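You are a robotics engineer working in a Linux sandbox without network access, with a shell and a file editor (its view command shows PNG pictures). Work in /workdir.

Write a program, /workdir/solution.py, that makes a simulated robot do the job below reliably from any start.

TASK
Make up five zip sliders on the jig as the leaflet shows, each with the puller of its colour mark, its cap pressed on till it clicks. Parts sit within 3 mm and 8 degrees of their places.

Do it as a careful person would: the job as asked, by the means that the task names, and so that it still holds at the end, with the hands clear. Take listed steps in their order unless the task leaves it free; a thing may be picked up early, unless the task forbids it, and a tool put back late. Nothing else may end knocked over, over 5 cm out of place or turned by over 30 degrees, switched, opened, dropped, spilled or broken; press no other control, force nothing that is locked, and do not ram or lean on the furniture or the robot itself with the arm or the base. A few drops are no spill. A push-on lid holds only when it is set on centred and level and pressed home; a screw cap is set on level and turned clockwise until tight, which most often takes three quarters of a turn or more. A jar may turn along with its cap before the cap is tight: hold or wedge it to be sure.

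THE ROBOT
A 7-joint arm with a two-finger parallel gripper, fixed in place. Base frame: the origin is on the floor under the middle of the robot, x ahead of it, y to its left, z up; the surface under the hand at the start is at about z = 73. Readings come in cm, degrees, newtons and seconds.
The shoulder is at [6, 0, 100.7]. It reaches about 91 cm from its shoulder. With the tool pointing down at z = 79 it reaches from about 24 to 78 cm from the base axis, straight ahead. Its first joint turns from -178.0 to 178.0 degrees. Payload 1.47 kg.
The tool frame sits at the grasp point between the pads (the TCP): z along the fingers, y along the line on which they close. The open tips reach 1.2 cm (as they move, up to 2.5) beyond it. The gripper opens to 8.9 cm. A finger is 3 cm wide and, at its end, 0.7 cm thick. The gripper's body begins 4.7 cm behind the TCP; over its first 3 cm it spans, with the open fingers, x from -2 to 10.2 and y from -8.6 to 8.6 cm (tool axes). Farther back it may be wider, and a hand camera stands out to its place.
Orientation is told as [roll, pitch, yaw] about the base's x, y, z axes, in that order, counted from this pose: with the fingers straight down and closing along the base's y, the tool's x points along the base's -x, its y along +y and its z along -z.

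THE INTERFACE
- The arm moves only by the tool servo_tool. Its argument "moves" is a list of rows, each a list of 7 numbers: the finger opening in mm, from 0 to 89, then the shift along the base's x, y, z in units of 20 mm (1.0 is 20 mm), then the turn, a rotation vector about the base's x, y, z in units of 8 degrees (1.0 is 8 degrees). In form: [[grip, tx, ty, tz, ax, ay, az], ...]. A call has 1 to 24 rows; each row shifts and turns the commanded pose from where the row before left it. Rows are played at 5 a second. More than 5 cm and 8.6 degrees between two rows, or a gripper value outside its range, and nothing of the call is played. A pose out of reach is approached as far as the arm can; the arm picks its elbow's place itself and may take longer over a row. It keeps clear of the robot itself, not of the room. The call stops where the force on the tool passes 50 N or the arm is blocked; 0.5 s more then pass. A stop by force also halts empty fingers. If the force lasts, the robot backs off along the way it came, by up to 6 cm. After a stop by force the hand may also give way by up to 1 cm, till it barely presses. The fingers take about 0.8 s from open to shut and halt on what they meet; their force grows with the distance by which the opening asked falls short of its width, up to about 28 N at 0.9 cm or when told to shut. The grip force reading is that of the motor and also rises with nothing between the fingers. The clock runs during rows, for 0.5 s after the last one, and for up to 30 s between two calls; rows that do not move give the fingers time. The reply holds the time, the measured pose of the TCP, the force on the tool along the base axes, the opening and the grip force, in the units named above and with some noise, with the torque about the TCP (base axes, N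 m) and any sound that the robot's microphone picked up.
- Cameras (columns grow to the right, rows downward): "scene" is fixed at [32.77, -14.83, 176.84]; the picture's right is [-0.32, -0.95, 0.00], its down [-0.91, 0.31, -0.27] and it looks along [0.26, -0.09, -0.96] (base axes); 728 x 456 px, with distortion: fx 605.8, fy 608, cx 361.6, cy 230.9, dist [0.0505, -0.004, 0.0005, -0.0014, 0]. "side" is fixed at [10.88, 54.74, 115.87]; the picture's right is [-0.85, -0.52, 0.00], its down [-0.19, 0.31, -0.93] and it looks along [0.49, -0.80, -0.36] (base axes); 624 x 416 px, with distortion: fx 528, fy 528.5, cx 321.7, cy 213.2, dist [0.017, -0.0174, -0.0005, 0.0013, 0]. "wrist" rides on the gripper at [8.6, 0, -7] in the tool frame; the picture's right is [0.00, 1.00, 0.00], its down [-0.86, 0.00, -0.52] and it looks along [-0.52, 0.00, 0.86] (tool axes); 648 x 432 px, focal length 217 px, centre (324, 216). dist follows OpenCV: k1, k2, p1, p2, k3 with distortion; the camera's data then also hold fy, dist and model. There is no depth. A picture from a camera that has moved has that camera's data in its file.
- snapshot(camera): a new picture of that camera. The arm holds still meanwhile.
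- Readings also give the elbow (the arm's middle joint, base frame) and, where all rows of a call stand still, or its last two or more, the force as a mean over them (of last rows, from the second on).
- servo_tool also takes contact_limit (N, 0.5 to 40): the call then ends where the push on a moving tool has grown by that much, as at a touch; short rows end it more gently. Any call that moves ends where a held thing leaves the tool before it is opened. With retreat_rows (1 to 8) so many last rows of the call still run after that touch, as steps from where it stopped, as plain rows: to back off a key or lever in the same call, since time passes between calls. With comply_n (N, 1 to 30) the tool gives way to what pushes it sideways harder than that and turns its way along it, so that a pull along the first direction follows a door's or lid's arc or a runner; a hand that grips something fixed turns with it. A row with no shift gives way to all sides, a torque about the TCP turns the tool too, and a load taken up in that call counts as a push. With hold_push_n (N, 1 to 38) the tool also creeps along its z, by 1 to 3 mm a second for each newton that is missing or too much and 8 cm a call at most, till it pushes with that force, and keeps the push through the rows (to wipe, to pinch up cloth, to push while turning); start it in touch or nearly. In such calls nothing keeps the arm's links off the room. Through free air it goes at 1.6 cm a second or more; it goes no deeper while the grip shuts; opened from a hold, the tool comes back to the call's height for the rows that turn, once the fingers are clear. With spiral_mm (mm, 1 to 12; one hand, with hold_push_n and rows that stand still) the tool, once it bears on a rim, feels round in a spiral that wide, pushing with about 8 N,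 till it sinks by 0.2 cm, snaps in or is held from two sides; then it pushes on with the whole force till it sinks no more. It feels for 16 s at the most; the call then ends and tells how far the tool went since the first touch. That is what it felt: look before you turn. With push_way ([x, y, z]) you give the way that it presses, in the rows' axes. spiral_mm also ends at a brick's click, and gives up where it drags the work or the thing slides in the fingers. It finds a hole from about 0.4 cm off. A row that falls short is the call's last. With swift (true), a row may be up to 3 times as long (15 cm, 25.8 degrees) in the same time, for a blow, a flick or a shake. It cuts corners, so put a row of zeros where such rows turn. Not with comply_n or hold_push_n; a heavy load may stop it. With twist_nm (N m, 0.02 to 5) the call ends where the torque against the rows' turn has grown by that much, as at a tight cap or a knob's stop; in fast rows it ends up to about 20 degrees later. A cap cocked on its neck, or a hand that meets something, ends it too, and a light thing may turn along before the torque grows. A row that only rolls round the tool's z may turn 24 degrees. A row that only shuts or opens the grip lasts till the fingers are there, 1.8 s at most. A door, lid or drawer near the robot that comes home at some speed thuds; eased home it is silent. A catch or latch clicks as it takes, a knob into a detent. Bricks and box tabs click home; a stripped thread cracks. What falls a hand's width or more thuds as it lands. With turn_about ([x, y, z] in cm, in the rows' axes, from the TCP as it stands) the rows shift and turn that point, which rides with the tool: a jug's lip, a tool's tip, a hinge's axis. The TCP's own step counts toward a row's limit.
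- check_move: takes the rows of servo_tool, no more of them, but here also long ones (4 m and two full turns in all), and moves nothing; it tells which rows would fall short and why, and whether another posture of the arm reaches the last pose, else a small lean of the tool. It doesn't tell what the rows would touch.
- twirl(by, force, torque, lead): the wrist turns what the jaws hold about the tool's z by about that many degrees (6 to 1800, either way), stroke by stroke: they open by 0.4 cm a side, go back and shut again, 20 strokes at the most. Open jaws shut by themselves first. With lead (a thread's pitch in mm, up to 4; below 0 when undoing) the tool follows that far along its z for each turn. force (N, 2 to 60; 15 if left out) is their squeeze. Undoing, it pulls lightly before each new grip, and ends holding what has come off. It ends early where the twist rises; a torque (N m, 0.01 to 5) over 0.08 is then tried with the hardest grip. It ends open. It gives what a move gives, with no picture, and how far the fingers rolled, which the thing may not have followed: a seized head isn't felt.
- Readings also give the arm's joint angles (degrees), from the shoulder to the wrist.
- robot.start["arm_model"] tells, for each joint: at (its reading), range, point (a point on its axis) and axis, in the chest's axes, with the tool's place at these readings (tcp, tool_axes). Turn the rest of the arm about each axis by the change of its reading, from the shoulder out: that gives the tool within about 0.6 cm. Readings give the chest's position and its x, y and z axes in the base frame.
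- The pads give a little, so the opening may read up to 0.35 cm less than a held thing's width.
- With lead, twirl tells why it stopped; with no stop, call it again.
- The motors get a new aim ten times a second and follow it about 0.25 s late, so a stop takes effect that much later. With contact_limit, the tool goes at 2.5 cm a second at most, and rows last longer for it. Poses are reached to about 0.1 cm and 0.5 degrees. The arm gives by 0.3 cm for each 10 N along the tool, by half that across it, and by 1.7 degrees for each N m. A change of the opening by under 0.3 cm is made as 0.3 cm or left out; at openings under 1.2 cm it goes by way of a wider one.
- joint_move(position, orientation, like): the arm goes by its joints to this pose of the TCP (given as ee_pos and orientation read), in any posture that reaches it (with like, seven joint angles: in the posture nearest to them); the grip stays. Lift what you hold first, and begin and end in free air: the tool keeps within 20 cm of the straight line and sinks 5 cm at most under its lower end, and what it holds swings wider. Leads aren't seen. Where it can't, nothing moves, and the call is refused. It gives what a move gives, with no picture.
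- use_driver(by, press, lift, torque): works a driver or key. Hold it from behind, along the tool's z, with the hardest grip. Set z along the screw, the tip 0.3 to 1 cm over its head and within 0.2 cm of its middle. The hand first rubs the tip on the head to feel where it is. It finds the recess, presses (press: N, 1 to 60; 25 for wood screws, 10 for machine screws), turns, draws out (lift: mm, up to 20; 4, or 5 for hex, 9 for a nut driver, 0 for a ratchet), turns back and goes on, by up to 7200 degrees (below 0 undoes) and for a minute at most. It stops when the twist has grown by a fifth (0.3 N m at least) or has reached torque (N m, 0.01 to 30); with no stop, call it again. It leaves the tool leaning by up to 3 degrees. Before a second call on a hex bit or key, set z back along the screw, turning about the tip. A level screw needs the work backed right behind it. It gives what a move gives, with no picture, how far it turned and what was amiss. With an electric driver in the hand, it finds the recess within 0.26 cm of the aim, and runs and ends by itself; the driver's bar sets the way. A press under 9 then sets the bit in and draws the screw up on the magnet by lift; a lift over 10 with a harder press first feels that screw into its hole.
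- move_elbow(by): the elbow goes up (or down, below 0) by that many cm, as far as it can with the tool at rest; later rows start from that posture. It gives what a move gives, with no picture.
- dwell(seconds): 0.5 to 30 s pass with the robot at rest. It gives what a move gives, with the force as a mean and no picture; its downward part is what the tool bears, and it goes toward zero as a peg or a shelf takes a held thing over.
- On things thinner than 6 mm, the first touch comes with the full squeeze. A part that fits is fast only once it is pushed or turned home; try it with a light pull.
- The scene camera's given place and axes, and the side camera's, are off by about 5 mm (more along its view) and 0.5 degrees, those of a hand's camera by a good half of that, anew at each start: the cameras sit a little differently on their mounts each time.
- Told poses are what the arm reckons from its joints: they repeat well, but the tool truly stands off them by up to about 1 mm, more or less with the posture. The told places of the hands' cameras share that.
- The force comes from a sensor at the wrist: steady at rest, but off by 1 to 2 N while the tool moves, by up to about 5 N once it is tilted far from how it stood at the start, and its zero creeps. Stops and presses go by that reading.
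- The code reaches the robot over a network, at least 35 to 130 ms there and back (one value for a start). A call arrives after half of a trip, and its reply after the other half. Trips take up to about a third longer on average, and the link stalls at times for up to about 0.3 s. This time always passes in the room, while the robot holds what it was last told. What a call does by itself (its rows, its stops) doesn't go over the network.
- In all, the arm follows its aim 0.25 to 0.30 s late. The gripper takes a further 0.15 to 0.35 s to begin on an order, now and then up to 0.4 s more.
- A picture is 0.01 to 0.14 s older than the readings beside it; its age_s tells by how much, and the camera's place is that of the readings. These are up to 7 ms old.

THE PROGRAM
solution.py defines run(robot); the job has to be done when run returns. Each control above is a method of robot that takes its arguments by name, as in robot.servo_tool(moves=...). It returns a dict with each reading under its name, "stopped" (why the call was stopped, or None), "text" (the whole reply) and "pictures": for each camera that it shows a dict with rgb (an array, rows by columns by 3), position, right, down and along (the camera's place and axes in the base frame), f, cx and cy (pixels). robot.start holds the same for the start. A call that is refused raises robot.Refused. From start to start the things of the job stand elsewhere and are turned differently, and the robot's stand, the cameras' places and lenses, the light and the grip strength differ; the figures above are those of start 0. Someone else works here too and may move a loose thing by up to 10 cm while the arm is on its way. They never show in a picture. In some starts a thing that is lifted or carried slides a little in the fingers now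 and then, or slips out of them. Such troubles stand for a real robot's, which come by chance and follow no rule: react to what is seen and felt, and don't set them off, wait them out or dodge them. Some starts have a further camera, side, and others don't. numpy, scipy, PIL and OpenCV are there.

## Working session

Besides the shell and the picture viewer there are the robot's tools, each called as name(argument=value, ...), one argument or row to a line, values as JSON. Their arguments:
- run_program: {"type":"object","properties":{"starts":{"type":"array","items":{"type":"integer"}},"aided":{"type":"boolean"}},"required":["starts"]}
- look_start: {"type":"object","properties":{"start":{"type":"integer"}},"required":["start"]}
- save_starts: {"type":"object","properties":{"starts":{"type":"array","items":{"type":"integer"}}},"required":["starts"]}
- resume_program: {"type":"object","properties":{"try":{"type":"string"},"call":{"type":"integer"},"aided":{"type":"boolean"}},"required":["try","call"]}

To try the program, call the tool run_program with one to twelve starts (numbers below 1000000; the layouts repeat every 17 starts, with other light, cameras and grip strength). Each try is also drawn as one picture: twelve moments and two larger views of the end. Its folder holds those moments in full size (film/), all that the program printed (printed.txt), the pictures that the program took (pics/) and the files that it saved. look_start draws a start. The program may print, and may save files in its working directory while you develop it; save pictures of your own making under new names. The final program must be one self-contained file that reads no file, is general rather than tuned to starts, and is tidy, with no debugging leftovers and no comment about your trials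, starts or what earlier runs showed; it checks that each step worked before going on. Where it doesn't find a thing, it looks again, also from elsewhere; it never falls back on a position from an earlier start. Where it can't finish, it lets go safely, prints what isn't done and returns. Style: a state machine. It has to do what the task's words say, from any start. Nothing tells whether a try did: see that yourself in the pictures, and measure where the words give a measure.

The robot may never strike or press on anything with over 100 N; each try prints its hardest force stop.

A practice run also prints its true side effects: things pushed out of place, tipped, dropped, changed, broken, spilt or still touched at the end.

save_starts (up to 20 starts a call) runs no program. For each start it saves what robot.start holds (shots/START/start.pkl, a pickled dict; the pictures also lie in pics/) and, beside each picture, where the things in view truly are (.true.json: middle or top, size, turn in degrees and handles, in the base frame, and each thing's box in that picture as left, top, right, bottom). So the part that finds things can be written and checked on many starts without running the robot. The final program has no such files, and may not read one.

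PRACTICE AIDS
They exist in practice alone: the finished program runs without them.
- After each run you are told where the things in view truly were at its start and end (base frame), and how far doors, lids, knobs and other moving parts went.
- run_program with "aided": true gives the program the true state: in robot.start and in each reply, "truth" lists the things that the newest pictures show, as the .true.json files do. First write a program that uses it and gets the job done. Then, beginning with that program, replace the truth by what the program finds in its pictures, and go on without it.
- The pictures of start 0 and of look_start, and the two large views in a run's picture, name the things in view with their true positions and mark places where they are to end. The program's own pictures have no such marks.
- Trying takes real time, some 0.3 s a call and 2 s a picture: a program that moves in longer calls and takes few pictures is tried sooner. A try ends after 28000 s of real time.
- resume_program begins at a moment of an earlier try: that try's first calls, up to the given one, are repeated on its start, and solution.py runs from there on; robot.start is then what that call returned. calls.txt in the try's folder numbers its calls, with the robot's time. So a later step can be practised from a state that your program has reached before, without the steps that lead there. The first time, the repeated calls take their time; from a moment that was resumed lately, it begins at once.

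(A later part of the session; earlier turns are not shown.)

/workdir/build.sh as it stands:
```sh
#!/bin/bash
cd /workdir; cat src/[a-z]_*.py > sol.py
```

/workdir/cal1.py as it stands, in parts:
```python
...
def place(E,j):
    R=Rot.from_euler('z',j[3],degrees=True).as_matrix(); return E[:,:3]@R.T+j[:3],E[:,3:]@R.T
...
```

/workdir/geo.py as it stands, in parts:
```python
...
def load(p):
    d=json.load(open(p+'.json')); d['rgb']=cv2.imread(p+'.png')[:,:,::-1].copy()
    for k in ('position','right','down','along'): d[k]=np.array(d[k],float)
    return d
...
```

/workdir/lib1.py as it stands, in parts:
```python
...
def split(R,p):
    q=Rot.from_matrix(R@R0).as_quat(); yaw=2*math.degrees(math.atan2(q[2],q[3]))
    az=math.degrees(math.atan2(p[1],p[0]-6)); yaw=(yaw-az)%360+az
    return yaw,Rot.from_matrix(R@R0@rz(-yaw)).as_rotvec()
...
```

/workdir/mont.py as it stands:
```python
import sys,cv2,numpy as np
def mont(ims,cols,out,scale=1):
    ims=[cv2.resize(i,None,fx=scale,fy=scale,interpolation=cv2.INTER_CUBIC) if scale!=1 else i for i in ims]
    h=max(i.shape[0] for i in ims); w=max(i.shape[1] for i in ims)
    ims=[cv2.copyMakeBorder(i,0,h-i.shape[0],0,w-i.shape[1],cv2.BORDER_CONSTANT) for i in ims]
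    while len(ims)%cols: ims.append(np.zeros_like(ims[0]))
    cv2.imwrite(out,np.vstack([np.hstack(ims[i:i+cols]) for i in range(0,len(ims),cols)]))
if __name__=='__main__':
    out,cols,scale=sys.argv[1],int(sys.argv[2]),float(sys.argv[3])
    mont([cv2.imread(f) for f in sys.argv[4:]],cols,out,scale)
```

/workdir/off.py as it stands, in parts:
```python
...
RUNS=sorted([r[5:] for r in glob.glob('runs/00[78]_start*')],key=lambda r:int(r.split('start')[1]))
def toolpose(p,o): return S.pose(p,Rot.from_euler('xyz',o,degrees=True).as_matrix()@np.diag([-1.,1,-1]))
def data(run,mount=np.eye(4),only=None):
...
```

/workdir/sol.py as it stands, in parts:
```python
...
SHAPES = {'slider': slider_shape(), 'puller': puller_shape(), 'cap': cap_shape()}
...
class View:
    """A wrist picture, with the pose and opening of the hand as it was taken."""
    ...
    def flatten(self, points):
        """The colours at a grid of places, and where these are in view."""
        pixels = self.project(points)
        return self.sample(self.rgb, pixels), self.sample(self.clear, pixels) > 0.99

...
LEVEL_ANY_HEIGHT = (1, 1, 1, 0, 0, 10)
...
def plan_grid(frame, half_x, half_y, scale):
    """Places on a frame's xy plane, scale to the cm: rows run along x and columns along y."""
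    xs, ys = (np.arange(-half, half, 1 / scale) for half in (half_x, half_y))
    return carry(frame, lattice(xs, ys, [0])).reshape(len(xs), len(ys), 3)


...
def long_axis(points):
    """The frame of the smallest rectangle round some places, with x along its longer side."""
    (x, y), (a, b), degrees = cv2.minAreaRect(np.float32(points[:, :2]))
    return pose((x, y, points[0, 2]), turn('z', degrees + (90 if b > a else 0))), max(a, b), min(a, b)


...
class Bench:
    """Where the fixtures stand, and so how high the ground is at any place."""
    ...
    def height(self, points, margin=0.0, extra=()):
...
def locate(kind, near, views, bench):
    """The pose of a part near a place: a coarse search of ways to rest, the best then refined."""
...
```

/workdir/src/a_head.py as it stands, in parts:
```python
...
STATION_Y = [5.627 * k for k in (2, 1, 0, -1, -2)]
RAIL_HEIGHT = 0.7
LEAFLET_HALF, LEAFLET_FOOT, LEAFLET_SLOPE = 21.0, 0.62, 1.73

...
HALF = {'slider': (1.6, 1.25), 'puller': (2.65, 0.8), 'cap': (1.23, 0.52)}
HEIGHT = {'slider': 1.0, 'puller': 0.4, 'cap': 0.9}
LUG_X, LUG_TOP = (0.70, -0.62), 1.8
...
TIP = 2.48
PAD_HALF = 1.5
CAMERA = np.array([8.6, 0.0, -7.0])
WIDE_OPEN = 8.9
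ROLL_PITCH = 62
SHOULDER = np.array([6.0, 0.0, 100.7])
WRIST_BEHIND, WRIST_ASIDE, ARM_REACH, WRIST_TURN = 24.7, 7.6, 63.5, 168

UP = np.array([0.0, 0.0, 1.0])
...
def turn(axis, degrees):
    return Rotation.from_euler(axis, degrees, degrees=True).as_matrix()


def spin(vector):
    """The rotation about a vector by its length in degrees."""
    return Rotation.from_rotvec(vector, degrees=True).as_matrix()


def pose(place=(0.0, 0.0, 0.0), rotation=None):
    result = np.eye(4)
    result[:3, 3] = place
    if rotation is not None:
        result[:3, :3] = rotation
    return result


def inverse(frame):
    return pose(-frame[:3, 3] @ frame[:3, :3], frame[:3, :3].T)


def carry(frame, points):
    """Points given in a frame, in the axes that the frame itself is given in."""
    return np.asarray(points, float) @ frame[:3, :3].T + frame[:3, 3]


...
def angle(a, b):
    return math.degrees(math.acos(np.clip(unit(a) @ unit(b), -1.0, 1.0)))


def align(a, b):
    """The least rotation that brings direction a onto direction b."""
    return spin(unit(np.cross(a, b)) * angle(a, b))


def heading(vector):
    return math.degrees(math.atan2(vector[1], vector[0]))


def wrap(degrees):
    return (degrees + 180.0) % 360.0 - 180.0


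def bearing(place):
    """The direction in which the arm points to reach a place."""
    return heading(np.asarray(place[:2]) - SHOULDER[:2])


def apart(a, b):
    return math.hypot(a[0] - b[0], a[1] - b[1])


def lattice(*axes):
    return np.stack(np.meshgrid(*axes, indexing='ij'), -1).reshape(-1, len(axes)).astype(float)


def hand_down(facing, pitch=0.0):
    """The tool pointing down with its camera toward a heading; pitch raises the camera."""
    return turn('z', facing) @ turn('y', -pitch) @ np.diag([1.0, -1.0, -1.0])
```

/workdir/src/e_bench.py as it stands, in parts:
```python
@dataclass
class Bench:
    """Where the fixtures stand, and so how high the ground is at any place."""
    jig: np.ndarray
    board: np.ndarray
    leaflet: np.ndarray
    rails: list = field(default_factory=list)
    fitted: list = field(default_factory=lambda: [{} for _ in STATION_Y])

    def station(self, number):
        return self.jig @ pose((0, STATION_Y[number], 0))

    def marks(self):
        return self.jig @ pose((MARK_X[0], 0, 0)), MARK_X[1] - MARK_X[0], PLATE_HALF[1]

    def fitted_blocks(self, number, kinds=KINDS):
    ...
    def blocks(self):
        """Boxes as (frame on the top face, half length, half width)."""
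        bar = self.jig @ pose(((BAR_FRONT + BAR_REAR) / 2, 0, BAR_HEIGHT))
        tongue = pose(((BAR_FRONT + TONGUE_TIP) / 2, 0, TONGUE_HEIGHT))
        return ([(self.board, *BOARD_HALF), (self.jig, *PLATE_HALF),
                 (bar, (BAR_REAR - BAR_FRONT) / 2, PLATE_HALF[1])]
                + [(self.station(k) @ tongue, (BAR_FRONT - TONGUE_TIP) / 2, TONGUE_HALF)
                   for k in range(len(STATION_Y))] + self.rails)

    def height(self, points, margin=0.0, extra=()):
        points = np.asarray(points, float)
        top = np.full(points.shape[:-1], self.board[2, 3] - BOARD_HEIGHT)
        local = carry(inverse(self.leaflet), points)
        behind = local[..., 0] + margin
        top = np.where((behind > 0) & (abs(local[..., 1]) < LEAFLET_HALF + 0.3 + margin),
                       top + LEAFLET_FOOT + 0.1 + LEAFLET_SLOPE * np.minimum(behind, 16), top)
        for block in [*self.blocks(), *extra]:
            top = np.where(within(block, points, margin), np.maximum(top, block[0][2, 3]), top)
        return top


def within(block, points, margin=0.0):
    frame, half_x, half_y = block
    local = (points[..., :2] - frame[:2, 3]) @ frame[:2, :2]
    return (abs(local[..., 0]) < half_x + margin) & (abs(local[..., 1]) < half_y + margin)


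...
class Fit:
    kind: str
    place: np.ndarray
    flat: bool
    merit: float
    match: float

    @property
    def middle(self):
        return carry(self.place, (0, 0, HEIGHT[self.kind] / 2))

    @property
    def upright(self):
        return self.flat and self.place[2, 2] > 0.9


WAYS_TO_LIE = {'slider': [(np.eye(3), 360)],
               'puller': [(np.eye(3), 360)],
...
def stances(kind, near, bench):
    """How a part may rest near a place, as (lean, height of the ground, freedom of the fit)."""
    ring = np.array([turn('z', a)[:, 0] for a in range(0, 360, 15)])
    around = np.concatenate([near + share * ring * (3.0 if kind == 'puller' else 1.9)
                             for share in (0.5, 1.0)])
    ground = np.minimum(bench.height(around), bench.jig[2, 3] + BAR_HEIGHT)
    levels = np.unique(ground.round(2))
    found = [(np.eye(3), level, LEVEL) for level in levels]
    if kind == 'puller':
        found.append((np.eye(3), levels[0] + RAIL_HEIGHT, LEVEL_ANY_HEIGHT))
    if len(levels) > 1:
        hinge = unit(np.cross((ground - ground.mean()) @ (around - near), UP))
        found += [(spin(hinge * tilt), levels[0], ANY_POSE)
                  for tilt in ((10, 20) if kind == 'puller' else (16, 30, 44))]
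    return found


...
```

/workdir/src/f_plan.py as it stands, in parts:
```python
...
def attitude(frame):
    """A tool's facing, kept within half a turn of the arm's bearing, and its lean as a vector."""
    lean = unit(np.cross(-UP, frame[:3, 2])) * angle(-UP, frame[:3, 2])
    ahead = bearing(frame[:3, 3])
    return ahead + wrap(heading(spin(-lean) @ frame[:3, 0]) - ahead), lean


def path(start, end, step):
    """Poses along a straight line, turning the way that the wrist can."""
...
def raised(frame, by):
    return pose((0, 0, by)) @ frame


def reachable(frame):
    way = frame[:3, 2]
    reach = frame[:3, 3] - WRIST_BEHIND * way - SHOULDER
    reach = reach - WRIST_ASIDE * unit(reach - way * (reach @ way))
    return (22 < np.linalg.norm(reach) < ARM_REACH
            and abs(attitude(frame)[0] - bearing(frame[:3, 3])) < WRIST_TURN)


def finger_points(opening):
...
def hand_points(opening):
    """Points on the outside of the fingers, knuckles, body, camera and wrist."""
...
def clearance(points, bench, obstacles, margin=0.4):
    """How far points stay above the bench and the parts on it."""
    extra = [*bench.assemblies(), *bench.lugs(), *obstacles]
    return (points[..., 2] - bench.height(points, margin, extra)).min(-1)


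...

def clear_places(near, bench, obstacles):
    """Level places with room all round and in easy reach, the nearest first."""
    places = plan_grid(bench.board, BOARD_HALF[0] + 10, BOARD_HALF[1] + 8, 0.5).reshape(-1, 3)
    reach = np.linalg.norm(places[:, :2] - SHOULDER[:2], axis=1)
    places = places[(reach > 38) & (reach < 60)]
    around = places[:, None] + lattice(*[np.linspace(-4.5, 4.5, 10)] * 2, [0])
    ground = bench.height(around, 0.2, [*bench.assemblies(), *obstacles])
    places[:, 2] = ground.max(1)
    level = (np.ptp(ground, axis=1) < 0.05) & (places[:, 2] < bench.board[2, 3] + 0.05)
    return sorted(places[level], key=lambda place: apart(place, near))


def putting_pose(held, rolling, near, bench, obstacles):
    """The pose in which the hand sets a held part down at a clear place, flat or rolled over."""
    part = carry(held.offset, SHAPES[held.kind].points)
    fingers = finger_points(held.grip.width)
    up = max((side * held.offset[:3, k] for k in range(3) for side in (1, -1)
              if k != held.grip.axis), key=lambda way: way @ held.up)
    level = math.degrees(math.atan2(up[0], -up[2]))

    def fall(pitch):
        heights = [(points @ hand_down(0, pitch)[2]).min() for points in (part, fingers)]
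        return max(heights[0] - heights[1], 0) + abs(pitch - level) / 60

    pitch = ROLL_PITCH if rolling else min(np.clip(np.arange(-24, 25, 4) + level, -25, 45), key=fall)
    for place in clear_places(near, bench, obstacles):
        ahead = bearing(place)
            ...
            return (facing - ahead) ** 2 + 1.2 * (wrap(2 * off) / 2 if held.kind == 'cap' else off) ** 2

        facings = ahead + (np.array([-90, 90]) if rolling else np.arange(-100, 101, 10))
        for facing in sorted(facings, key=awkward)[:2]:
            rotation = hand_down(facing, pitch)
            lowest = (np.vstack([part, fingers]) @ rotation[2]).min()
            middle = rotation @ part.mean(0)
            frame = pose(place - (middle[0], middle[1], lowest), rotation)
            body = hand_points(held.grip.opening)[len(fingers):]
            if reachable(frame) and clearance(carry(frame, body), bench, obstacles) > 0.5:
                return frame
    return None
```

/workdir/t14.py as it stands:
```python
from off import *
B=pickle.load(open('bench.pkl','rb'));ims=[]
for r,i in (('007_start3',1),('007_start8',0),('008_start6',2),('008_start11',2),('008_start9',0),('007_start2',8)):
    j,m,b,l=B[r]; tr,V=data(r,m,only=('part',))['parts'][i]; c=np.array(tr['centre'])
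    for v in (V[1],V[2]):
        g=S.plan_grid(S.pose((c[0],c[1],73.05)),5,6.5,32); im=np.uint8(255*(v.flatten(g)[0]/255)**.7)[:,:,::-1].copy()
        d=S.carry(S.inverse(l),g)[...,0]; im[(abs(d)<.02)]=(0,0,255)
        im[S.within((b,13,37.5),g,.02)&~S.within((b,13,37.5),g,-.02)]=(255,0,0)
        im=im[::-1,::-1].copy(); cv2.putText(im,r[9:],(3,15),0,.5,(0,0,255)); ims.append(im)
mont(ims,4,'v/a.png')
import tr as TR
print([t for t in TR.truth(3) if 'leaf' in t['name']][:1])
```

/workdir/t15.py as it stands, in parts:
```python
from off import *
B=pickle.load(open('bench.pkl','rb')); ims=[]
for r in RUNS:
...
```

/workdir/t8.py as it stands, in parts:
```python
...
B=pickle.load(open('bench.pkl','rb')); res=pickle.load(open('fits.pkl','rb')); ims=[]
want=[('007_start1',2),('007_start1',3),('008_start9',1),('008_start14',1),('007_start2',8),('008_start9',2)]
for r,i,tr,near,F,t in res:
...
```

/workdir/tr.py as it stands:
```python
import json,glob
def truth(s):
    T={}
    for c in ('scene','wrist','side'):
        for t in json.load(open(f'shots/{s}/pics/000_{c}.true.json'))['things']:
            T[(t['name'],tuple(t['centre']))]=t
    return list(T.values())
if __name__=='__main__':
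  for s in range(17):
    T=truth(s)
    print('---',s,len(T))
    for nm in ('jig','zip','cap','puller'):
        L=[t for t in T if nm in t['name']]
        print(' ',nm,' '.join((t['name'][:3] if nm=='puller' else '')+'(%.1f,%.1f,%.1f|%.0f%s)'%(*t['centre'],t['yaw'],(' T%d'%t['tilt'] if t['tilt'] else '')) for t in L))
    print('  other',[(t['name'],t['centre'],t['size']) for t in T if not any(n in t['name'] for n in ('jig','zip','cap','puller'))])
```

View /workdir/v/a.png

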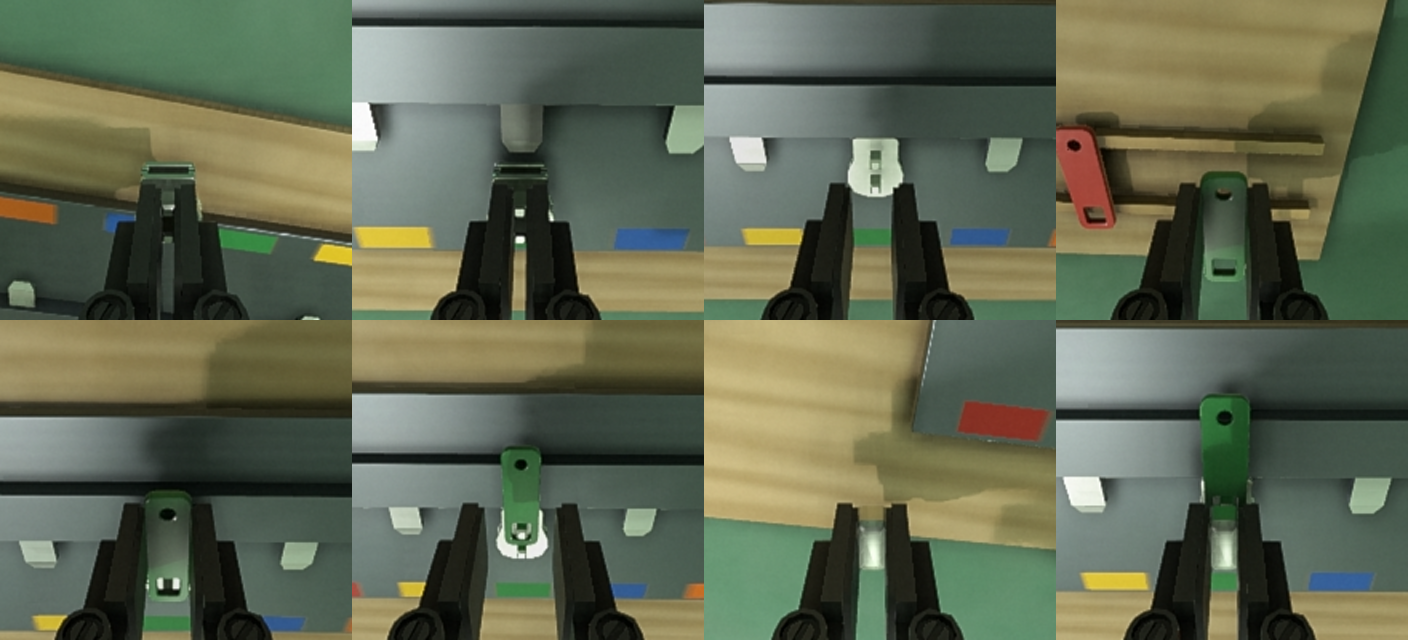

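```bash
cd /workdir; cat > t16.py <<'E'
from off import *
B=pickle.load(open('bench.pkl','rb'));ims=[]
for r in ('007_start1','008_start9'):
    j,m,b,l=B[r]; d=data(r,m,only=('pul','survey')); 
    v=d['survey'][2]
    g=S.plan_grid(b@S.pose((0,-27,.7)),13,11,24); im=np.uint8(255*(v.flatten(g)[0]/255)**.7)[:,:,::-1].copy()
    for k in range(-12,13,2):
        cv2.putText(im,str(k),(2,int((k+13)*24)+4),0,.35,(0,0,255)); cv2.line(im,(22,(k+13)*24),(30,(k+13)*24),(0,0,255))
    for k in range(-36,-16,2):
        cv2.putText(im,str(k),((k+38)*24-12,10),0,.35,(0,0,255)); cv2.line(im,((k+38)*24,12),((k+38)*24,20),(0,0,255))
    ims.append(im)
mont(ims,2,'v/a.png')
print([round(B[r][0][2,3],2) for r in RUNS]); print([B[r][0][:2,3].round().tolist() for r in RUNS])
E
python t16.py
```

```text
[np.float64(74.79), np.float64(74.76), np.float64(74.71), np.float64(74.73), np.float64(74.76), np.float64(74.76), np.float64(74.75), np.float64(74.7), np.float64(74.72), np.float64(74.79), np.float64(74.75), np.float64(74.75), np.float64(74.74), np.float64(74.78), np.float64(74.75)]
[[64.0, 3.0], [59.0, -13.0], [59.0, -8.0], [59.0, -12.0], [59.0, -12.0], [59.0, -23.0], [59.0, -12.0], [59.0, -12.0], [59.0, -2.0], [59.0, -13.0], [64.0, -12.0], [59.0, -12.0], [59.0, -12.0], [64.0, -2.0], [59.0, -23.0]]
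```

View /workdir/v/a.png

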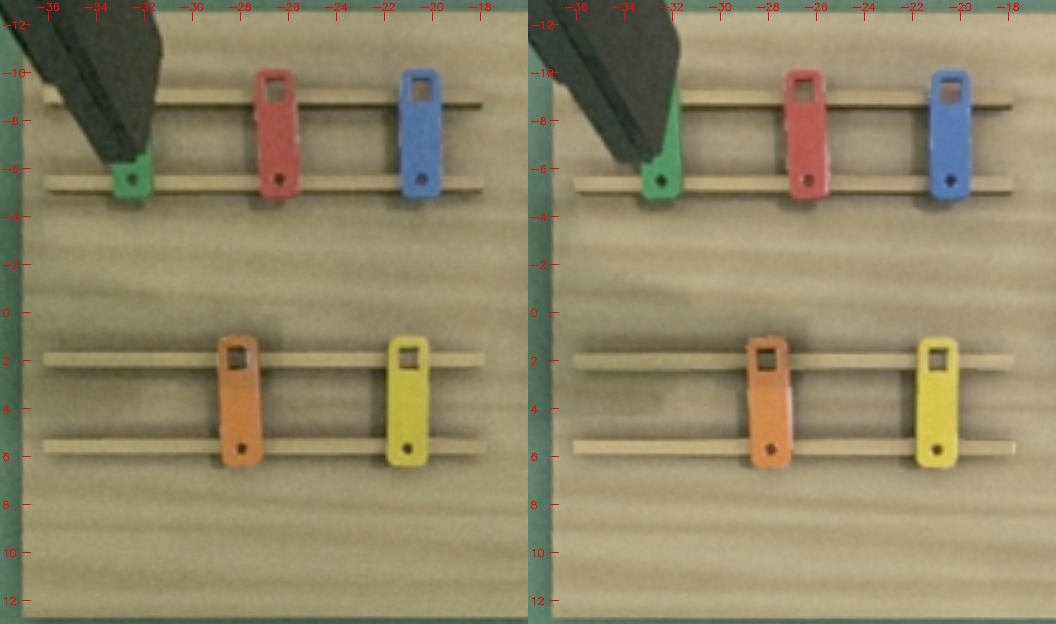

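```bash
cd /workdir; cat > t17.py <<'E'
from off import *
import glob
for f in sorted(glob.glob('shots/*/start.pkl'),key=lambda f:int(f.split('/')[1]))[:40:3]:
    s=pickle.load(open(f,'rb')); p=s['pictures']['wrist']; H=toolpose(s['ee_pos'],s['orientation'])
    print(f.split('/')[1],S.carry(S.inverse(H),p['position']),np.array(p['along'])@H[:3,:3],p['f'],p['cx'],p['cy'],p.get('dist'),p['rgb'].shape,s['ee_pos'],s['opening'])
print(list(s.keys()))
B=pickle.load(open('bench.pkl','rb'));D=pickle.load(open('crops.pkl','rb'));FITS=pickle.load(open('fits2.pkl','rb'));H=[]
for (r,i,tr,near,F,V),f in zip(D,FITS):
    j,m,b,l=B[r]; be=S.Bench(j,b,l); a=S.locate(f.kind,near,V[1:2],be); o=S.locate('cap' if f.kind=='slider' else 'slider',near,V[1:2],be)
    H.append((f.kind,a.match,a.merit,o.match,o.merit,S.apart(a.middle,f.middle),abs(S.wrap(2*(S.heading(a.place[:3,0])-S.heading(f.place[:3,0]))))/2))
for k in('slider','cap'): a=np.array([h[1:] for h in H if h[0]==k]); print(k,a.min(0),a.max(0),np.sort(a[:,0]-a[:,2])[:4],np.sort(a[:,1]-a[:,3])[:4],np.sort(a[:,0])[:4])
E
python t17.py
```

```text
0 [ 8.64  0.05 -6.97] [-0.52 -0.    0.86] 216.7 324.0 216.0 None (432, 648, 3) [28.42, -23.63, 100.23] 8.87
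3 [ 8.62  0.   -6.97] [-0.52  0.    0.86] 216.7 324.0 216.0 None (432, 648, 3) [43.23, -21.05, 100.78] 8.88
6 [ 8.66  0.   -6.96] [-0.52  0.    0.86] 216.7 324.0 216.0 None (432, 648, 3) [25.0, -31.51, 102.65] 8.89
9 [ 8.61 -0.02 -7.01] [-0.52  0.    0.86] 216.7 324.0 216.0 None (432, 648, 3) [31.95, -34.69, 102.03] 8.87
12 [ 8.6  -0.02 -6.98] [-0.52  0.    0.86] 216.7 324.0 216.0 None (432, 648, 3) [29.7, -25.83, 101.14] 8.89
15 [ 8.62  0.05 -6.98] [-0.52 -0.    0.86] 216.7 324.0 216.0 None (432, 648, 3) [44.1, 14.07, 101.58] 8.88
['stopped', 'text', 't', 'ee_pos', 'orientation', 'contact_force', 'moment', 'opening', 'grip_force', 'joint angles', 'elbow', 'chest position', 'chest axes', 'pictures', 'arm_model']
slider [ 0.83  5.36  0.3  -0.11  0.    0.  ] [0.94 9.5  0.68 1.64 0.03 0.55] [0.15 0.2  0.21 0.24] [4.39 4.58 4.9  5.45] [0.83 0.84 0.84 0.84]
cap [ 0.45  1.14  0.18 -3.17  0.    0.01] [0.98 8.83 0.56 1.43 0.21 3.66] [0.16 0.39 0.4  0.42] [2.83 3.36 3.59 3.68] [0.45 0.74 0.79 0.82]
```

```bash
cd /workdir; python - <<'E'
p='src/a_head.py'; s=open(p).read()
s=s.replace("""RAIL_HEIGHT = 0.7
""","""RAIL_X, RAIL_Y, RAIL_HALF, RAIL_HEIGHT = (-9.0, -5.37, 2.0, 5.6), -27.0, (0.3, 9.2), 0.7
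""")
open(p,'w').write(s)
p='src/e_bench.py'; s=open(p).read()
s=s.replace("    rails: list = field(default_factory=list)\n","")
s=s.replace("""                   for k in range(len(STATION_Y))] + self.rails)
""","""                   for k in range(len(STATION_Y))]
                + [(self.board @ pose((x, RAIL_Y, RAIL_HEIGHT)), *RAIL_HALF) for x in RAIL_X])
""")
s=s.replace("""        for block in [*self.blocks(), *extra]:
            top = np.where(within(block, points, margin), np.maximum(top, block[0][2, 3]), top)
""","""        plan = points[..., :2].reshape(-1, 2)
        middle, spread = (plan.min(0) + plan.max(0)) / 2, np.linalg.norm(np.ptp(plan, axis=0)) / 2
        for block in [*self.blocks(), *extra]:
            if within(block, middle, spread + margin):
                top = np.where(within(block, points, margin), np.maximum(top, block[0][2, 3]), top)
""")
s=s.replace("""    if kind == 'puller':
        found.append((np.eye(3), levels[0] + RAIL_HEIGHT, LEVEL_ANY_HEIGHT))
""","")
s=s.replace("""    @property
    def upright(self):
        return self.flat and self.place[2, 2] > 0.9
""","""    @property
    def upright(self):
        return self.flat and self.place[2, 2] > 0.9

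    def block(self):
        points = carry(self.place, SHAPES[self.kind].points)
        frame, length, width = long_axis(points)
        frame[2, 3] = points[:, 2].max()
        return frame, length / 2, width / 2
""")
open(p,'w').write(s)

p='src/f_plan.py'; s=open(p).read()
a=s.index("@dataclass\nclass Grip:"); b=s.index("def clear_places")
s=s[:a]+'''def route(start, goal, points, bench, obstacles):
    """The ends of the lowest way across, over two poses, on which the hand's points stay clear."""
    level = min(start[2, 3], goal[2, 3])
    while True:
        ends = [raised(frame, max(0, level - frame[2, 3])) for frame in (start, goal)]
        swept = np.concatenate([carry(frame, points) for frame in path(*ends, 1.0)])
        lack = HEADROOM - clearance(swept, bench, obstacles, 0.9)
        if lack <= 0:
            return ends
        level += max(lack, 0.3)


def viewpoint(target, offset, facing, pitch, bench, obstacles):
    """A clear pose in reach with the camera at about an offset, along the facing, from a target."""
    outward = turn('z', bearing(target))[:, 1]
    for lean, share in ((0, 1), (8, 1), (8, 0.8), (16, 0.8), (16, 0.6), (24, 0.6), (24, 0.3)):
        rotation = spin(-lean * outward) @ hand_down(facing, pitch)
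        eye = target + turn('z', facing) @ np.multiply(offset, (share, share, 1))
        frame = pose(eye - rotation @ CAMERA, rotation)
        room = clearance(carry(frame, hand_points(WIDE_OPEN)), bench, obstacles, 0.9)
        frame = raised(frame, max(0, HEADROOM + 0.1 - room))
        if reachable(frame):
            break
    return frame


@dataclass(eq=False)
class Grip:
    """A way to take a part: the part's axis along which the pads close, and what they bear on."""
    axis: int
    width: float
    section: np.ndarray
    deepest: float
    cost: float = 0.0

    def face(self, side):
        return self.section + np.eye(3)[self.axis] * side * self.width / 2


BY_LUGS = Grip(1, 0.48, lattice(np.add.outer(LUG_X, [-0.15, 0.15]).ravel(), [0],
                                np.linspace(1.15, 1.65, 6)), 0.3)
BY_WAIST = Grip(1, 2.5, lattice([-0.8, -0.56, -0.32], [0], np.linspace(0.1, 0.9, 7)), 0.35, 0.3)
BY_LENGTH = Grip(0, 3.2, lattice([0], [-0.3, 0, 0.3], np.linspace(0.1, 0.9, 7)), 0.35, 0.6)
BY_EDGES = Grip(1, 1.6, lattice(np.linspace(-1.2, 1.2, 5), [0], np.linspace(0.1, 0.37, 5)), 0.17)
BY_SIDES = Grip(1, 1.0, lattice(np.linspace(-1, 1, 5), [0], np.linspace(0.1, 0.7, 7)), 0.22)
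BY_ENDS = Grip(0, 2.44, lattice([0], [-0.3, 0, 0.3], np.linspace(0.1, 0.7, 7)), 0.3, 0.3)
GRIPS = {'slider': [BY_LUGS, BY_WAIST, BY_LENGTH], 'puller': [BY_EDGES], 'cap': [BY_SIDES, BY_ENDS]}


@dataclass
class Grasp:
    grip: Grip
    frame: np.ndarray
    opening: float

    @property
    def before(self):
        return self.frame @ pose((0, 0, -2.2))


def grasp_along(fit, grip, rotation, room, slides, bench, obstacles):
    """The best place for the hand at one attitude, as (cost, grasp); None if there is none."""
    middle = carry(fit.place, grip.section.mean(0))
    faces = [carry(fit.place, grip.face(side)) for side in (1, -1)]
    bulk = np.vstack(faces) if grip is BY_LUGS else carry(fit.place, SHAPES[fit.kind].points)
    opening = max(2 * abs((bulk - middle) @ rotation[:, 1]).max() + room, 1.3)
    offsets = lattice(slides, [0], grip.deepest - np.arange(0, 0.55, 0.05))
    places = middle + (offsets - (0, 0, TIP)) @ rotation.T
    points = places[:, None] + np.vstack([finger_points(grip.width), finger_points(opening)]) @ rotation.T
    free = clearance(points, bench, obstacles, 0.15) > 0.055
    if grip is BY_LUGS:
        local = carry(inverse(fit.place), points)
        over = (abs(local[..., :2]) < np.add(HALF['slider'], 0.2)).all(-1)
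        free &= ~(over & (local[..., 2] < HEIGHT['slider'] + 0.09)).any(1)
    share = np.ones(len(places))
    for face in faces:
        local = (face - places[:, None]) @ rotation
        on_pad = (abs(local[..., 0]) < PAD_HALF - 0.05) & (local[..., 2] < TIP - 0.1)
        share = np.minimum(share, on_pad.mean(1))
    costs = 3 * (1 - share) + 0.25 * abs(offsets[:, 0]) + 0.3 * (grip.deepest - offsets[:, 2])
    costs[~free | (share < 0.25)] = np.inf
    body = hand_points(opening)[len(finger_points(opening)):]
    for k in np.argsort(costs)[:min(4, np.isfinite(costs).sum())]:
        grasp = Grasp(grip, pose(places[k], rotation), opening)
        if all(reachable(frame) and clearance(carry(frame, body), bench, obstacles) > 0.5
               and clearance(carry(frame, finger_points(opening)), bench, obstacles, 0.15) > 0
               for frame in (grasp.frame, grasp.before)):
            return costs[k], grasp
    return None


def best_grasp(fit, options, bench, obstacles):
    """The cheapest of (cost, grip, rotation, room between the pads, slides along them)."""
    best, least = None, np.inf
    for cost, grip, rotation, room, slides in sorted(options, key=lambda option: option[0]):
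        if cost < least and reachable(pose(fit.middle - (TIP + 1) * rotation[:, 2], rotation)):
            found = grasp_along(fit, grip, rotation, room, slides, bench, obstacles)
            if found and cost + found[0] < least:
                least, best = cost + found[0], found[1]
    return best


def fitting_grasp(fit, bench, obstacles):
    """A level grasp of an upright part, from which it can go straight onto the jig."""
    facing = heading(fit.place[:3, 0])
    facings = [facing, facing + 180] if fit.kind == 'cap' else [facing]
    options = [(abs(wrap(f - bearing(fit.middle))) / 300 + 0.5 / room, GRIPS[fit.kind][0], hand_down(f),
                room, [0, -0.3, 0.3]) for f in facings for room in (1.2, 0.8)]
    return best_grasp(fit, options, bench, obstacles)


def moving_grasp(fit, bench, obstacles, shunned):
    """Any grasp good enough to carry a part to a clear place, unlike the shunned ones if it can be."""
    options = []
    for grip, sense in itertools.product(GRIPS[fit.kind], (1, -1)):
        closing = fit.place[:3, grip.axis] * sense
        if abs(closing[2]) > 0.7:
            continue
        facing = heading(np.cross(UP, closing))
        roll = math.degrees(math.asin(closing[2]))
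        for pitch, skew, twist, room in itertools.product(
                range(-24, 41, 8), (0, -10, 10, -20, 20, -30, 30), (0, -12, 12, -24, 24), (1.2, 0.6)):
            rotation = hand_down(facing) @ turn('x', skew - roll) @ turn('y', pitch) @ turn('z', twist)
            way = rotation[:, 2]
            askew = min(angle(way, -fit.place[:3, 2]), angle(way, fit.place[:3, 2]))
            cost = ((skew / 16) ** 2 + (twist / 16) ** 2 + (askew / 40) ** 2 + (angle(way, -UP) / 45) ** 2
                    + abs(wrap(facing - bearing(fit.middle))) / 300 + grip.cost + 0.6 / room
                    + sum(2 * (old.grip is grip) + (angle(old.frame[:3, 2], way) < 10) for old in shunned))
            options.append((cost, grip, rotation, room, np.arange(-1.5, 1.51, 0.375)))
    return best_grasp(fit, options, bench, obstacles)


def rolling_grasp(fit, opening_way, bench, obstacles):
    """A grasp at the pads' rear corner; pitching the hand then turns the cap's opening downward."""
    standing = abs(fit.place[2, 0]) > 0.7
    across = fit.place[:3, 2 if standing else 1]
    sides = [across, -across] if abs(opening_way[2]) > 0.7 else [opening_way]
    options = [(abs(wrap(heading(-side) - bearing(fit.middle))) / 300, BY_SIDES if standing else BY_ENDS,
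                hand_down(heading(-side), -4), 1.2, [1.0]) for side in sides]
    return best_grasp(fit, options, bench, obstacles)


'''+s[b:]
s=s.replace("""    fingers = finger_points(held.grip.width)
    up = max((side * held.offset[:3, k] for k in range(3) for side in (1, -1)
              if k != held.grip.axis), key=lambda way: way @ held.up)
""","""    fingers = finger_points(held.grasp.grip.width)
    up = max((side * held.offset[:3, k] for k in range(3) for side in (1, -1)
              if k != held.grasp.grip.axis), key=lambda way: way @ held.grasp.frame[2, :3])
""").replace("hand_points(held.grip.opening)","hand_points(held.grasp.opening)")
open(p,'w').write(s)
p='src/a_head.py'; s=open(p).read()
s=s.replace("ROLL_PITCH = 62\n","ROLL_PITCH = 62\nHEADROOM = 1.0\n"); open(p,'w').write(s)
E
./build.sh; cat > t12.py <<'E'
from off import *
import time,collections
from types import SimpleNamespace as NS
B=pickle.load(open('bench.pkl','rb'));D=pickle.load(open('crops.pkl','rb')); C=collections.Counter()
FITS=pickle.load(open('fits2.pkl','rb')); N={id(v):k for k,v in vars(S).items() if k.startswith('BY_')}; T=[]
for (r,i,tr,near,F,V),f in zip(D,FITS):
    j,m,b,l=B[r]; bench=S.Bench(j,b,l)
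    obs=[g.block() for d,g in zip(D,FITS) if d[0]==r and g is not f and (f.kind=='slider' or g.kind=='cap')]
    t=time.time()
    if f.upright and S.fitting_grasp(f,bench,obs): C['direct']+=1; continue
    if f.flat and not f.upright and S.rolling_grasp(f,S.UP,bench,obs): C['roll']+=1; continue
    g=S.moving_grasp(f,bench,obs,[]); C['move']+=1; T.append(time.time()-t)
    if g is None: print(r,i,f.kind,tr['tilt'],f.middle,'NONE'); continue
    C[N[id(g.grip)]]+=1
    fa,le=S.attitude(g.frame); off=S.inverse(g.frame)@f.place; ax=off[:3,g.grip.axis]; skew=S.angle(ax*np.sign(ax[1]),[0,1,0])
    off[:3,:3]=S.align(ax*np.sign(ax[1]),[0,1,0])@off[:3,:3]
    h=NS(kind=f.kind,grasp=g,offset=off); pp=S.putting_pose(h,False,f.middle,bench,obs)
    c=S.carry(S.inverse(g.frame)@f.place,g.grip.section.mean(0))
    if skew>9 or abs(c[0])>1 or pp is None or g.grip in(S.BY_WAIST,S.BY_LENGTH): print(r[9:].ljust(2),f.kind[:3],'T%d'%tr['tilt'],N[id(g.grip)],'op %.1f face %.0f lean %.0f skew %.0f x %.1f depth %.2f'%(g.opening,fa-S.bearing(f.middle),np.linalg.norm(le),skew,c[0],S.TIP-c[2]),'put',None if pp is None else '%.0f cm pitch %.0f tilt %.0f'%(S.apart(pp[:3,3],f.middle),np.linalg.norm(S.attitude(pp)[1]),S.angle((pp@off)[:3,2],S.UP)),'%.1fs'%(time.time()-t))
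print(C,np.mean(T),max(T))
E
python t12.py
```

```text
1  sli T27 BY_WAIST op 3.7 face 60 lean 16 skew 0 x -0.8 depth 0.35 put 19 cm pitch 30 tilt 12 0.6s
2  cap T46 BY_ENDS op 3.8 face 139 lean 23 skew 10 x 1.1 depth 0.20 put 9 cm pitch 25 tilt 23 1.2s
2  cap T90 BY_ENDS op 3.8 face -26 lean 0 skew 12 x 1.1 depth 0.30 put 6 cm pitch 0 tilt 0 1.9s
007_start3 1 cap 180 [75.14  4.08 73.46] NONE
4  cap T0 BY_SIDES op 2.2 face 37 lean 0 skew 0 x -1.1 depth 0.22 put 4 cm pitch 0 tilt 0 1.4s
6  sli T26 BY_LENGTH op 4.4 face 161 lean 4 skew 0 x 0.7 depth 0.25 put 19 cm pitch 24 tilt 0 0.6s
6  sli T27 BY_LENGTH op 4.4 face -11 lean 11 skew 0 x 0.8 depth 0.35 put 13 cm pitch 18 tilt 0 1.0s
7  cap T0 BY_SIDES op 2.5 face -157 lean 0 skew 24 x 0.8 depth 0.22 put 14 cm pitch 0 tilt 0 2.4s
7  sli T33 BY_LENGTH op 4.4 face -9 lean 24 skew 0 x -0.0 depth 0.35 put 9 cm pitch 8 tilt 0 0.7s
007_start8 0 cap 180 [ 75.13 -20.03  73.5 ] NONE
8  cap T32 BY_SIDES op 2.7 face 5 lean 2 skew 12 x 0.0 depth 0.02 put 10 cm pitch 23 tilt 8 0.5s
8  sli T26 BY_LENGTH op 4.4 face -22 lean 10 skew 0 x 0.4 depth 0.35 put 16 cm pitch 16 tilt 8 0.9s
9  cap T24 BY_SIDES op 3.1 face -156 lean 9 skew 25 x 1.1 depth 0.22 put 27 cm pitch 25 tilt 5 2.2s
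9  sli T31 BY_LENGTH op 4.4 face 46 lean 17 skew 0 x -0.0 depth 0.35 put 7 cm pitch 10 tilt 4 0.6s
9  sli T29 BY_LENGTH op 4.4 face 14 lean 24 skew 0 x -0.7 depth 0.35 put 14 cm pitch 5 tilt 0 0.8s
10 sli T33 BY_LENGTH op 4.4 face 21 lean 25 skew 0 x -0.4 depth 0.25 put 9 cm pitch 8 tilt 0 1.2s
11 sli T29 BY_LENGTH op 4.4 face -24 lean 10 skew 0 x -1.1 depth 0.25 put 19 cm pitch 35 tilt 0 0.6s
12 sli T0 BY_LENGTH op 4.4 face 13 lean 8 skew 0 x -0.7 depth 0.35 put 29 cm pitch 8 tilt 0 0.6s
12 sli T21 BY_LENGTH op 4.4 face 34 lean 13 skew 0 x -0.0 depth 0.35 put 22 cm pitch 9 tilt 0 0.8s
13 cap T30 BY_SIDES op 2.7 face 166 lean 1 skew 12 x -0.0 depth 0.02 put 8 cm pitch 22 tilt 8 0.6s
13 cap T36 BY_ENDS op 3.8 face 22 lean 15 skew 10 x 0.4 depth 0.30 put 6 cm pitch 10 tilt 16 1.7s
14 cap T25 BY_SIDES op 3.0 face -163 lean 20 skew 24 x 0.7 depth 0.07 put 28 cm pitch 25 tilt 13 2.0s
14 cap T0 BY_SIDES op 2.2 face -43 lean 0 skew 0 x 1.1 depth 0.22 put 7 cm pitch 0 tilt 0 1.6s
Counter({'direct': 98, 'move': 50, 'BY_LUGS': 21, 'BY_LENGTH': 10, 'BY_SIDES': 9, 'BY_ENDS': 7, 'BY_WAIST': 1}) 0.9030801439285279 3.636486530303955
```

```bash
cd /workdir; cat > t13.py <<'E'
from off import *
B=pickle.load(open('bench.pkl','rb'));D=pickle.load(open('crops.pkl','rb'));FITS=pickle.load(open('fits2.pkl','rb'))
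for (r,i,tr,near,F,V),f in zip(D,FITS):
    if (r[9:],i) not in (('3',1),('8',0)): continue
    j,m,b,l=B[r]; bench=S.Bench(j,b,l); log=[]
    R,Cl=S.reachable,S.clearance
    S.reachable=lambda fr:True; g1=S.moving_grasp(f,bench,[],[]); S.reachable=R
    def cl(p,b,o,m=.4): return Cl(p,b,o,m) if m<.3 else 9
    S.clearance=cl; g2=S.moving_grasp(f,bench,[],[]); S.clearance=Cl
    print(r[9:],f.kind,'behind %.1f'%S.carry(S.inverse(l),f.middle)[0],'board %.1f'%(S.carry(S.inverse(b),f.middle)[0]-13),'r %.1f'%S.apart(f.middle,S.SHOULDER),'bearing %.0f axis %.0f'%(S.bearing(f.middle),S.heading(f.place[:3,0])))
    for g in g1,g2:
        if g:
            fa,le=S.attitude(g.frame); P=S.hand_points(g.opening)[len(S.finger_points(0)):]; W=S.carry(g.frame,P); c=W[:,2]-bench.height(W,.4)
            print('   ',g.grip.axis,round(fa),le,R(g.frame),P[c.argmin()],c.min().round(1))
        else: print('    none')
E
python t13.py; python t14.py >/dev/null; python - <<'E'
import cv2
from mont import mont
a=cv2.imread('/workdir/v/a.png'); h=a.shape[0]//3
s=cv2.imread('/workdir/shots/8/pics/000_side.png')
cv2.imwrite('/workdir/v/b.png',a[:h])
E
```

```text
3 cap behind -1.6 board 2.1 r 69.3 bearing 3 axis 63
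    none
    none
8 cap behind -1.2 board 2.1 r 72.0 bearing -16 axis 66
    none
    none
```

View /workdir/v/b.png

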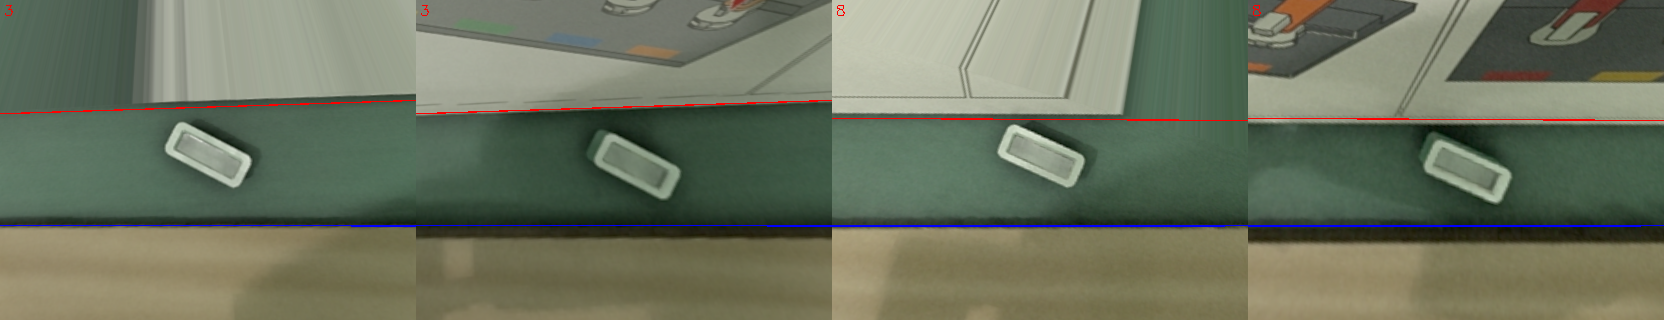

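```bash
cd /workdir; cat > src/g_hand.py <<'E'
# ---------------------------------------------------------------- the hand

class Setback(Exception):
    """A step did not work out."""


@dataclass
class Held:
    """A part in the fingers: its pose in the tool's frame and the opening that it keeps."""
    kind: str
    grasp: Grasp
    offset: np.ndarray
    width: float


class Hand:
    """The arm, the gripper and the wrist camera, with what they last reported."""

    STILL = np.zeros(6)

    def __init__(self, robot):
        self.robot = robot
        self.mount = np.eye(4)
        self.aim = WIDE_OPEN
        self.held = None
        self.snapped = False
        self.note(robot.start)

    def note(self, reply):
        self.frame = pose(reply['ee_pos'], turn('xyz', reply['orientation']) @ hand_down(180))
        self.opening = reply['opening']
        self.snapped |= any(sound in str(reply.get('heard')) for sound in ('snap', 'click'))
        return reply['stopped']

    def play(self, rows, **options):
        """Play rows of a shift and a turn; tells whether a touch that was asked for ended them."""
        for first in range(0, len(rows), 24):
            moves = [[10.0 * self.aim, *(row / (2, 2, 2, 8, 8, 8)).tolist()]
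                     for row in rows[first:first + 24]]
            stopped = self.note(self.robot.servo_tool(moves=moves, **options))
            if self.held and self.opening < 0.5 * self.held.width:
                kind, self.held = self.held.kind, None
                raise Setback(f'the {kind} slipped out of the fingers')
            if stopped and options:
                return True
            if stopped:
                raise Setback(stopped)
        return False

    def move(self, goal, step=4.0, rest=0, **options):
        frames = path(self.frame, goal, step)
        rows = [np.r_[b[:3, 3] - a[:3, 3],
                      Rotation.from_matrix(b[:3, :3] @ a[:3, :3].T).as_rotvec(degrees=True)]
                for a, b in zip(frames, frames[1:])]
        return self.play(rows + [self.STILL] * rest, **options)

    def miss(self, goal):
        """How far the hand is off a pose, with ten degrees counting as a centimetre."""
        turned = Rotation.from_matrix(goal[:3, :3] @ self.frame[:3, :3].T).magnitude()
        return max(np.linalg.norm(goal[:3, 3] - self.frame[:3, 3]), math.degrees(turned) / 10)

    def go(self, goal, tolerance=0.3):
        """Go straight to a pose and correct what is left."""
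        for _ in range(5):
            if self.miss(goal) < tolerance:
                return
            self.move(goal, rest=1)
        if self.miss(goal) > 0.5:
            raise Setback('a pose is out of reach')

    def feel(self, goal, step, force):
        """Creep toward a pose; tells whether something was met on the way."""
        return self.move(goal, step, contact_limit=force)

    def jaws(self, opening):
        self.aim = min(opening, WIDE_OPEN)
        if abs(self.opening - self.aim) > 0.12:
            self.play([self.STILL] * 2)

    def take(self, kind, grasp, place):
        """Shut the fingers on a part that lies at a pose, and reckon how it then sits in them."""
        self.jaws(0.0)
        if not 0.6 * grasp.grip.width < self.opening < grasp.opening - 0.15:
            raise Setback(f'the fingers did not shut on the {kind}')
        offset = inverse(self.frame) @ place
        middle = carry(offset, grasp.grip.section.mean(0)) * (1, 0, 1)
        closing = offset[:3, grasp.grip.axis]
        rotation = align(closing * np.sign(closing[1]), (0, 1, 0)) @ offset[:3, :3]
        offset = pose(middle - rotation @ grasp.grip.section.mean(0), rotation)
        self.held = Held(kind, grasp, offset, self.opening)

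    def release(self, opening):
        self.held = None
        self.jaws(opening)

    def press(self, force):
        """Push along the tool; tells whether something snapped."""
        self.snapped = False
        self.play([self.STILL] * 12, hold_push_n=force)
        return self.snapped

    def points(self, opening):
        """The outside of the hand, as it is and at another opening, and of what it holds."""
        points = [hand_points(self.opening), hand_points(opening)]
        if self.held:
            points.append(carry(self.held.offset, SHAPES[self.held.kind].points[::4]))
        return np.vstack(points)

    def unfold(self, place):
        """Bring the arm into its working posture: elbow up and the camera outward."""
        ahead = bearing(place)
        self.note(self.robot.joint_move(position=list(place), orientation=[0, 0, 180],
                                        like=[ahead, 0, 0, 105, 0, 70, ahead]))

    def look(self):
        picture = self.robot.snapshot(camera='wrist')['pictures']['wrist']
        return View(picture, self.frame, self.opening, self.mount)
E
python - <<'E'
import sys; sys.path.insert(0,'/workdir')
import os; os.chdir('/workdir')
import tr
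print(set(t['name'] for s in range(17) for t in tr.truth(s)))
E
```

```text
{'blue enamel puller', 'yellow enamel puller', 'slider jig', 'zip slider', 'red enamel puller', 'slider cap', 'green enamel puller', 'orange enamel puller'}
```

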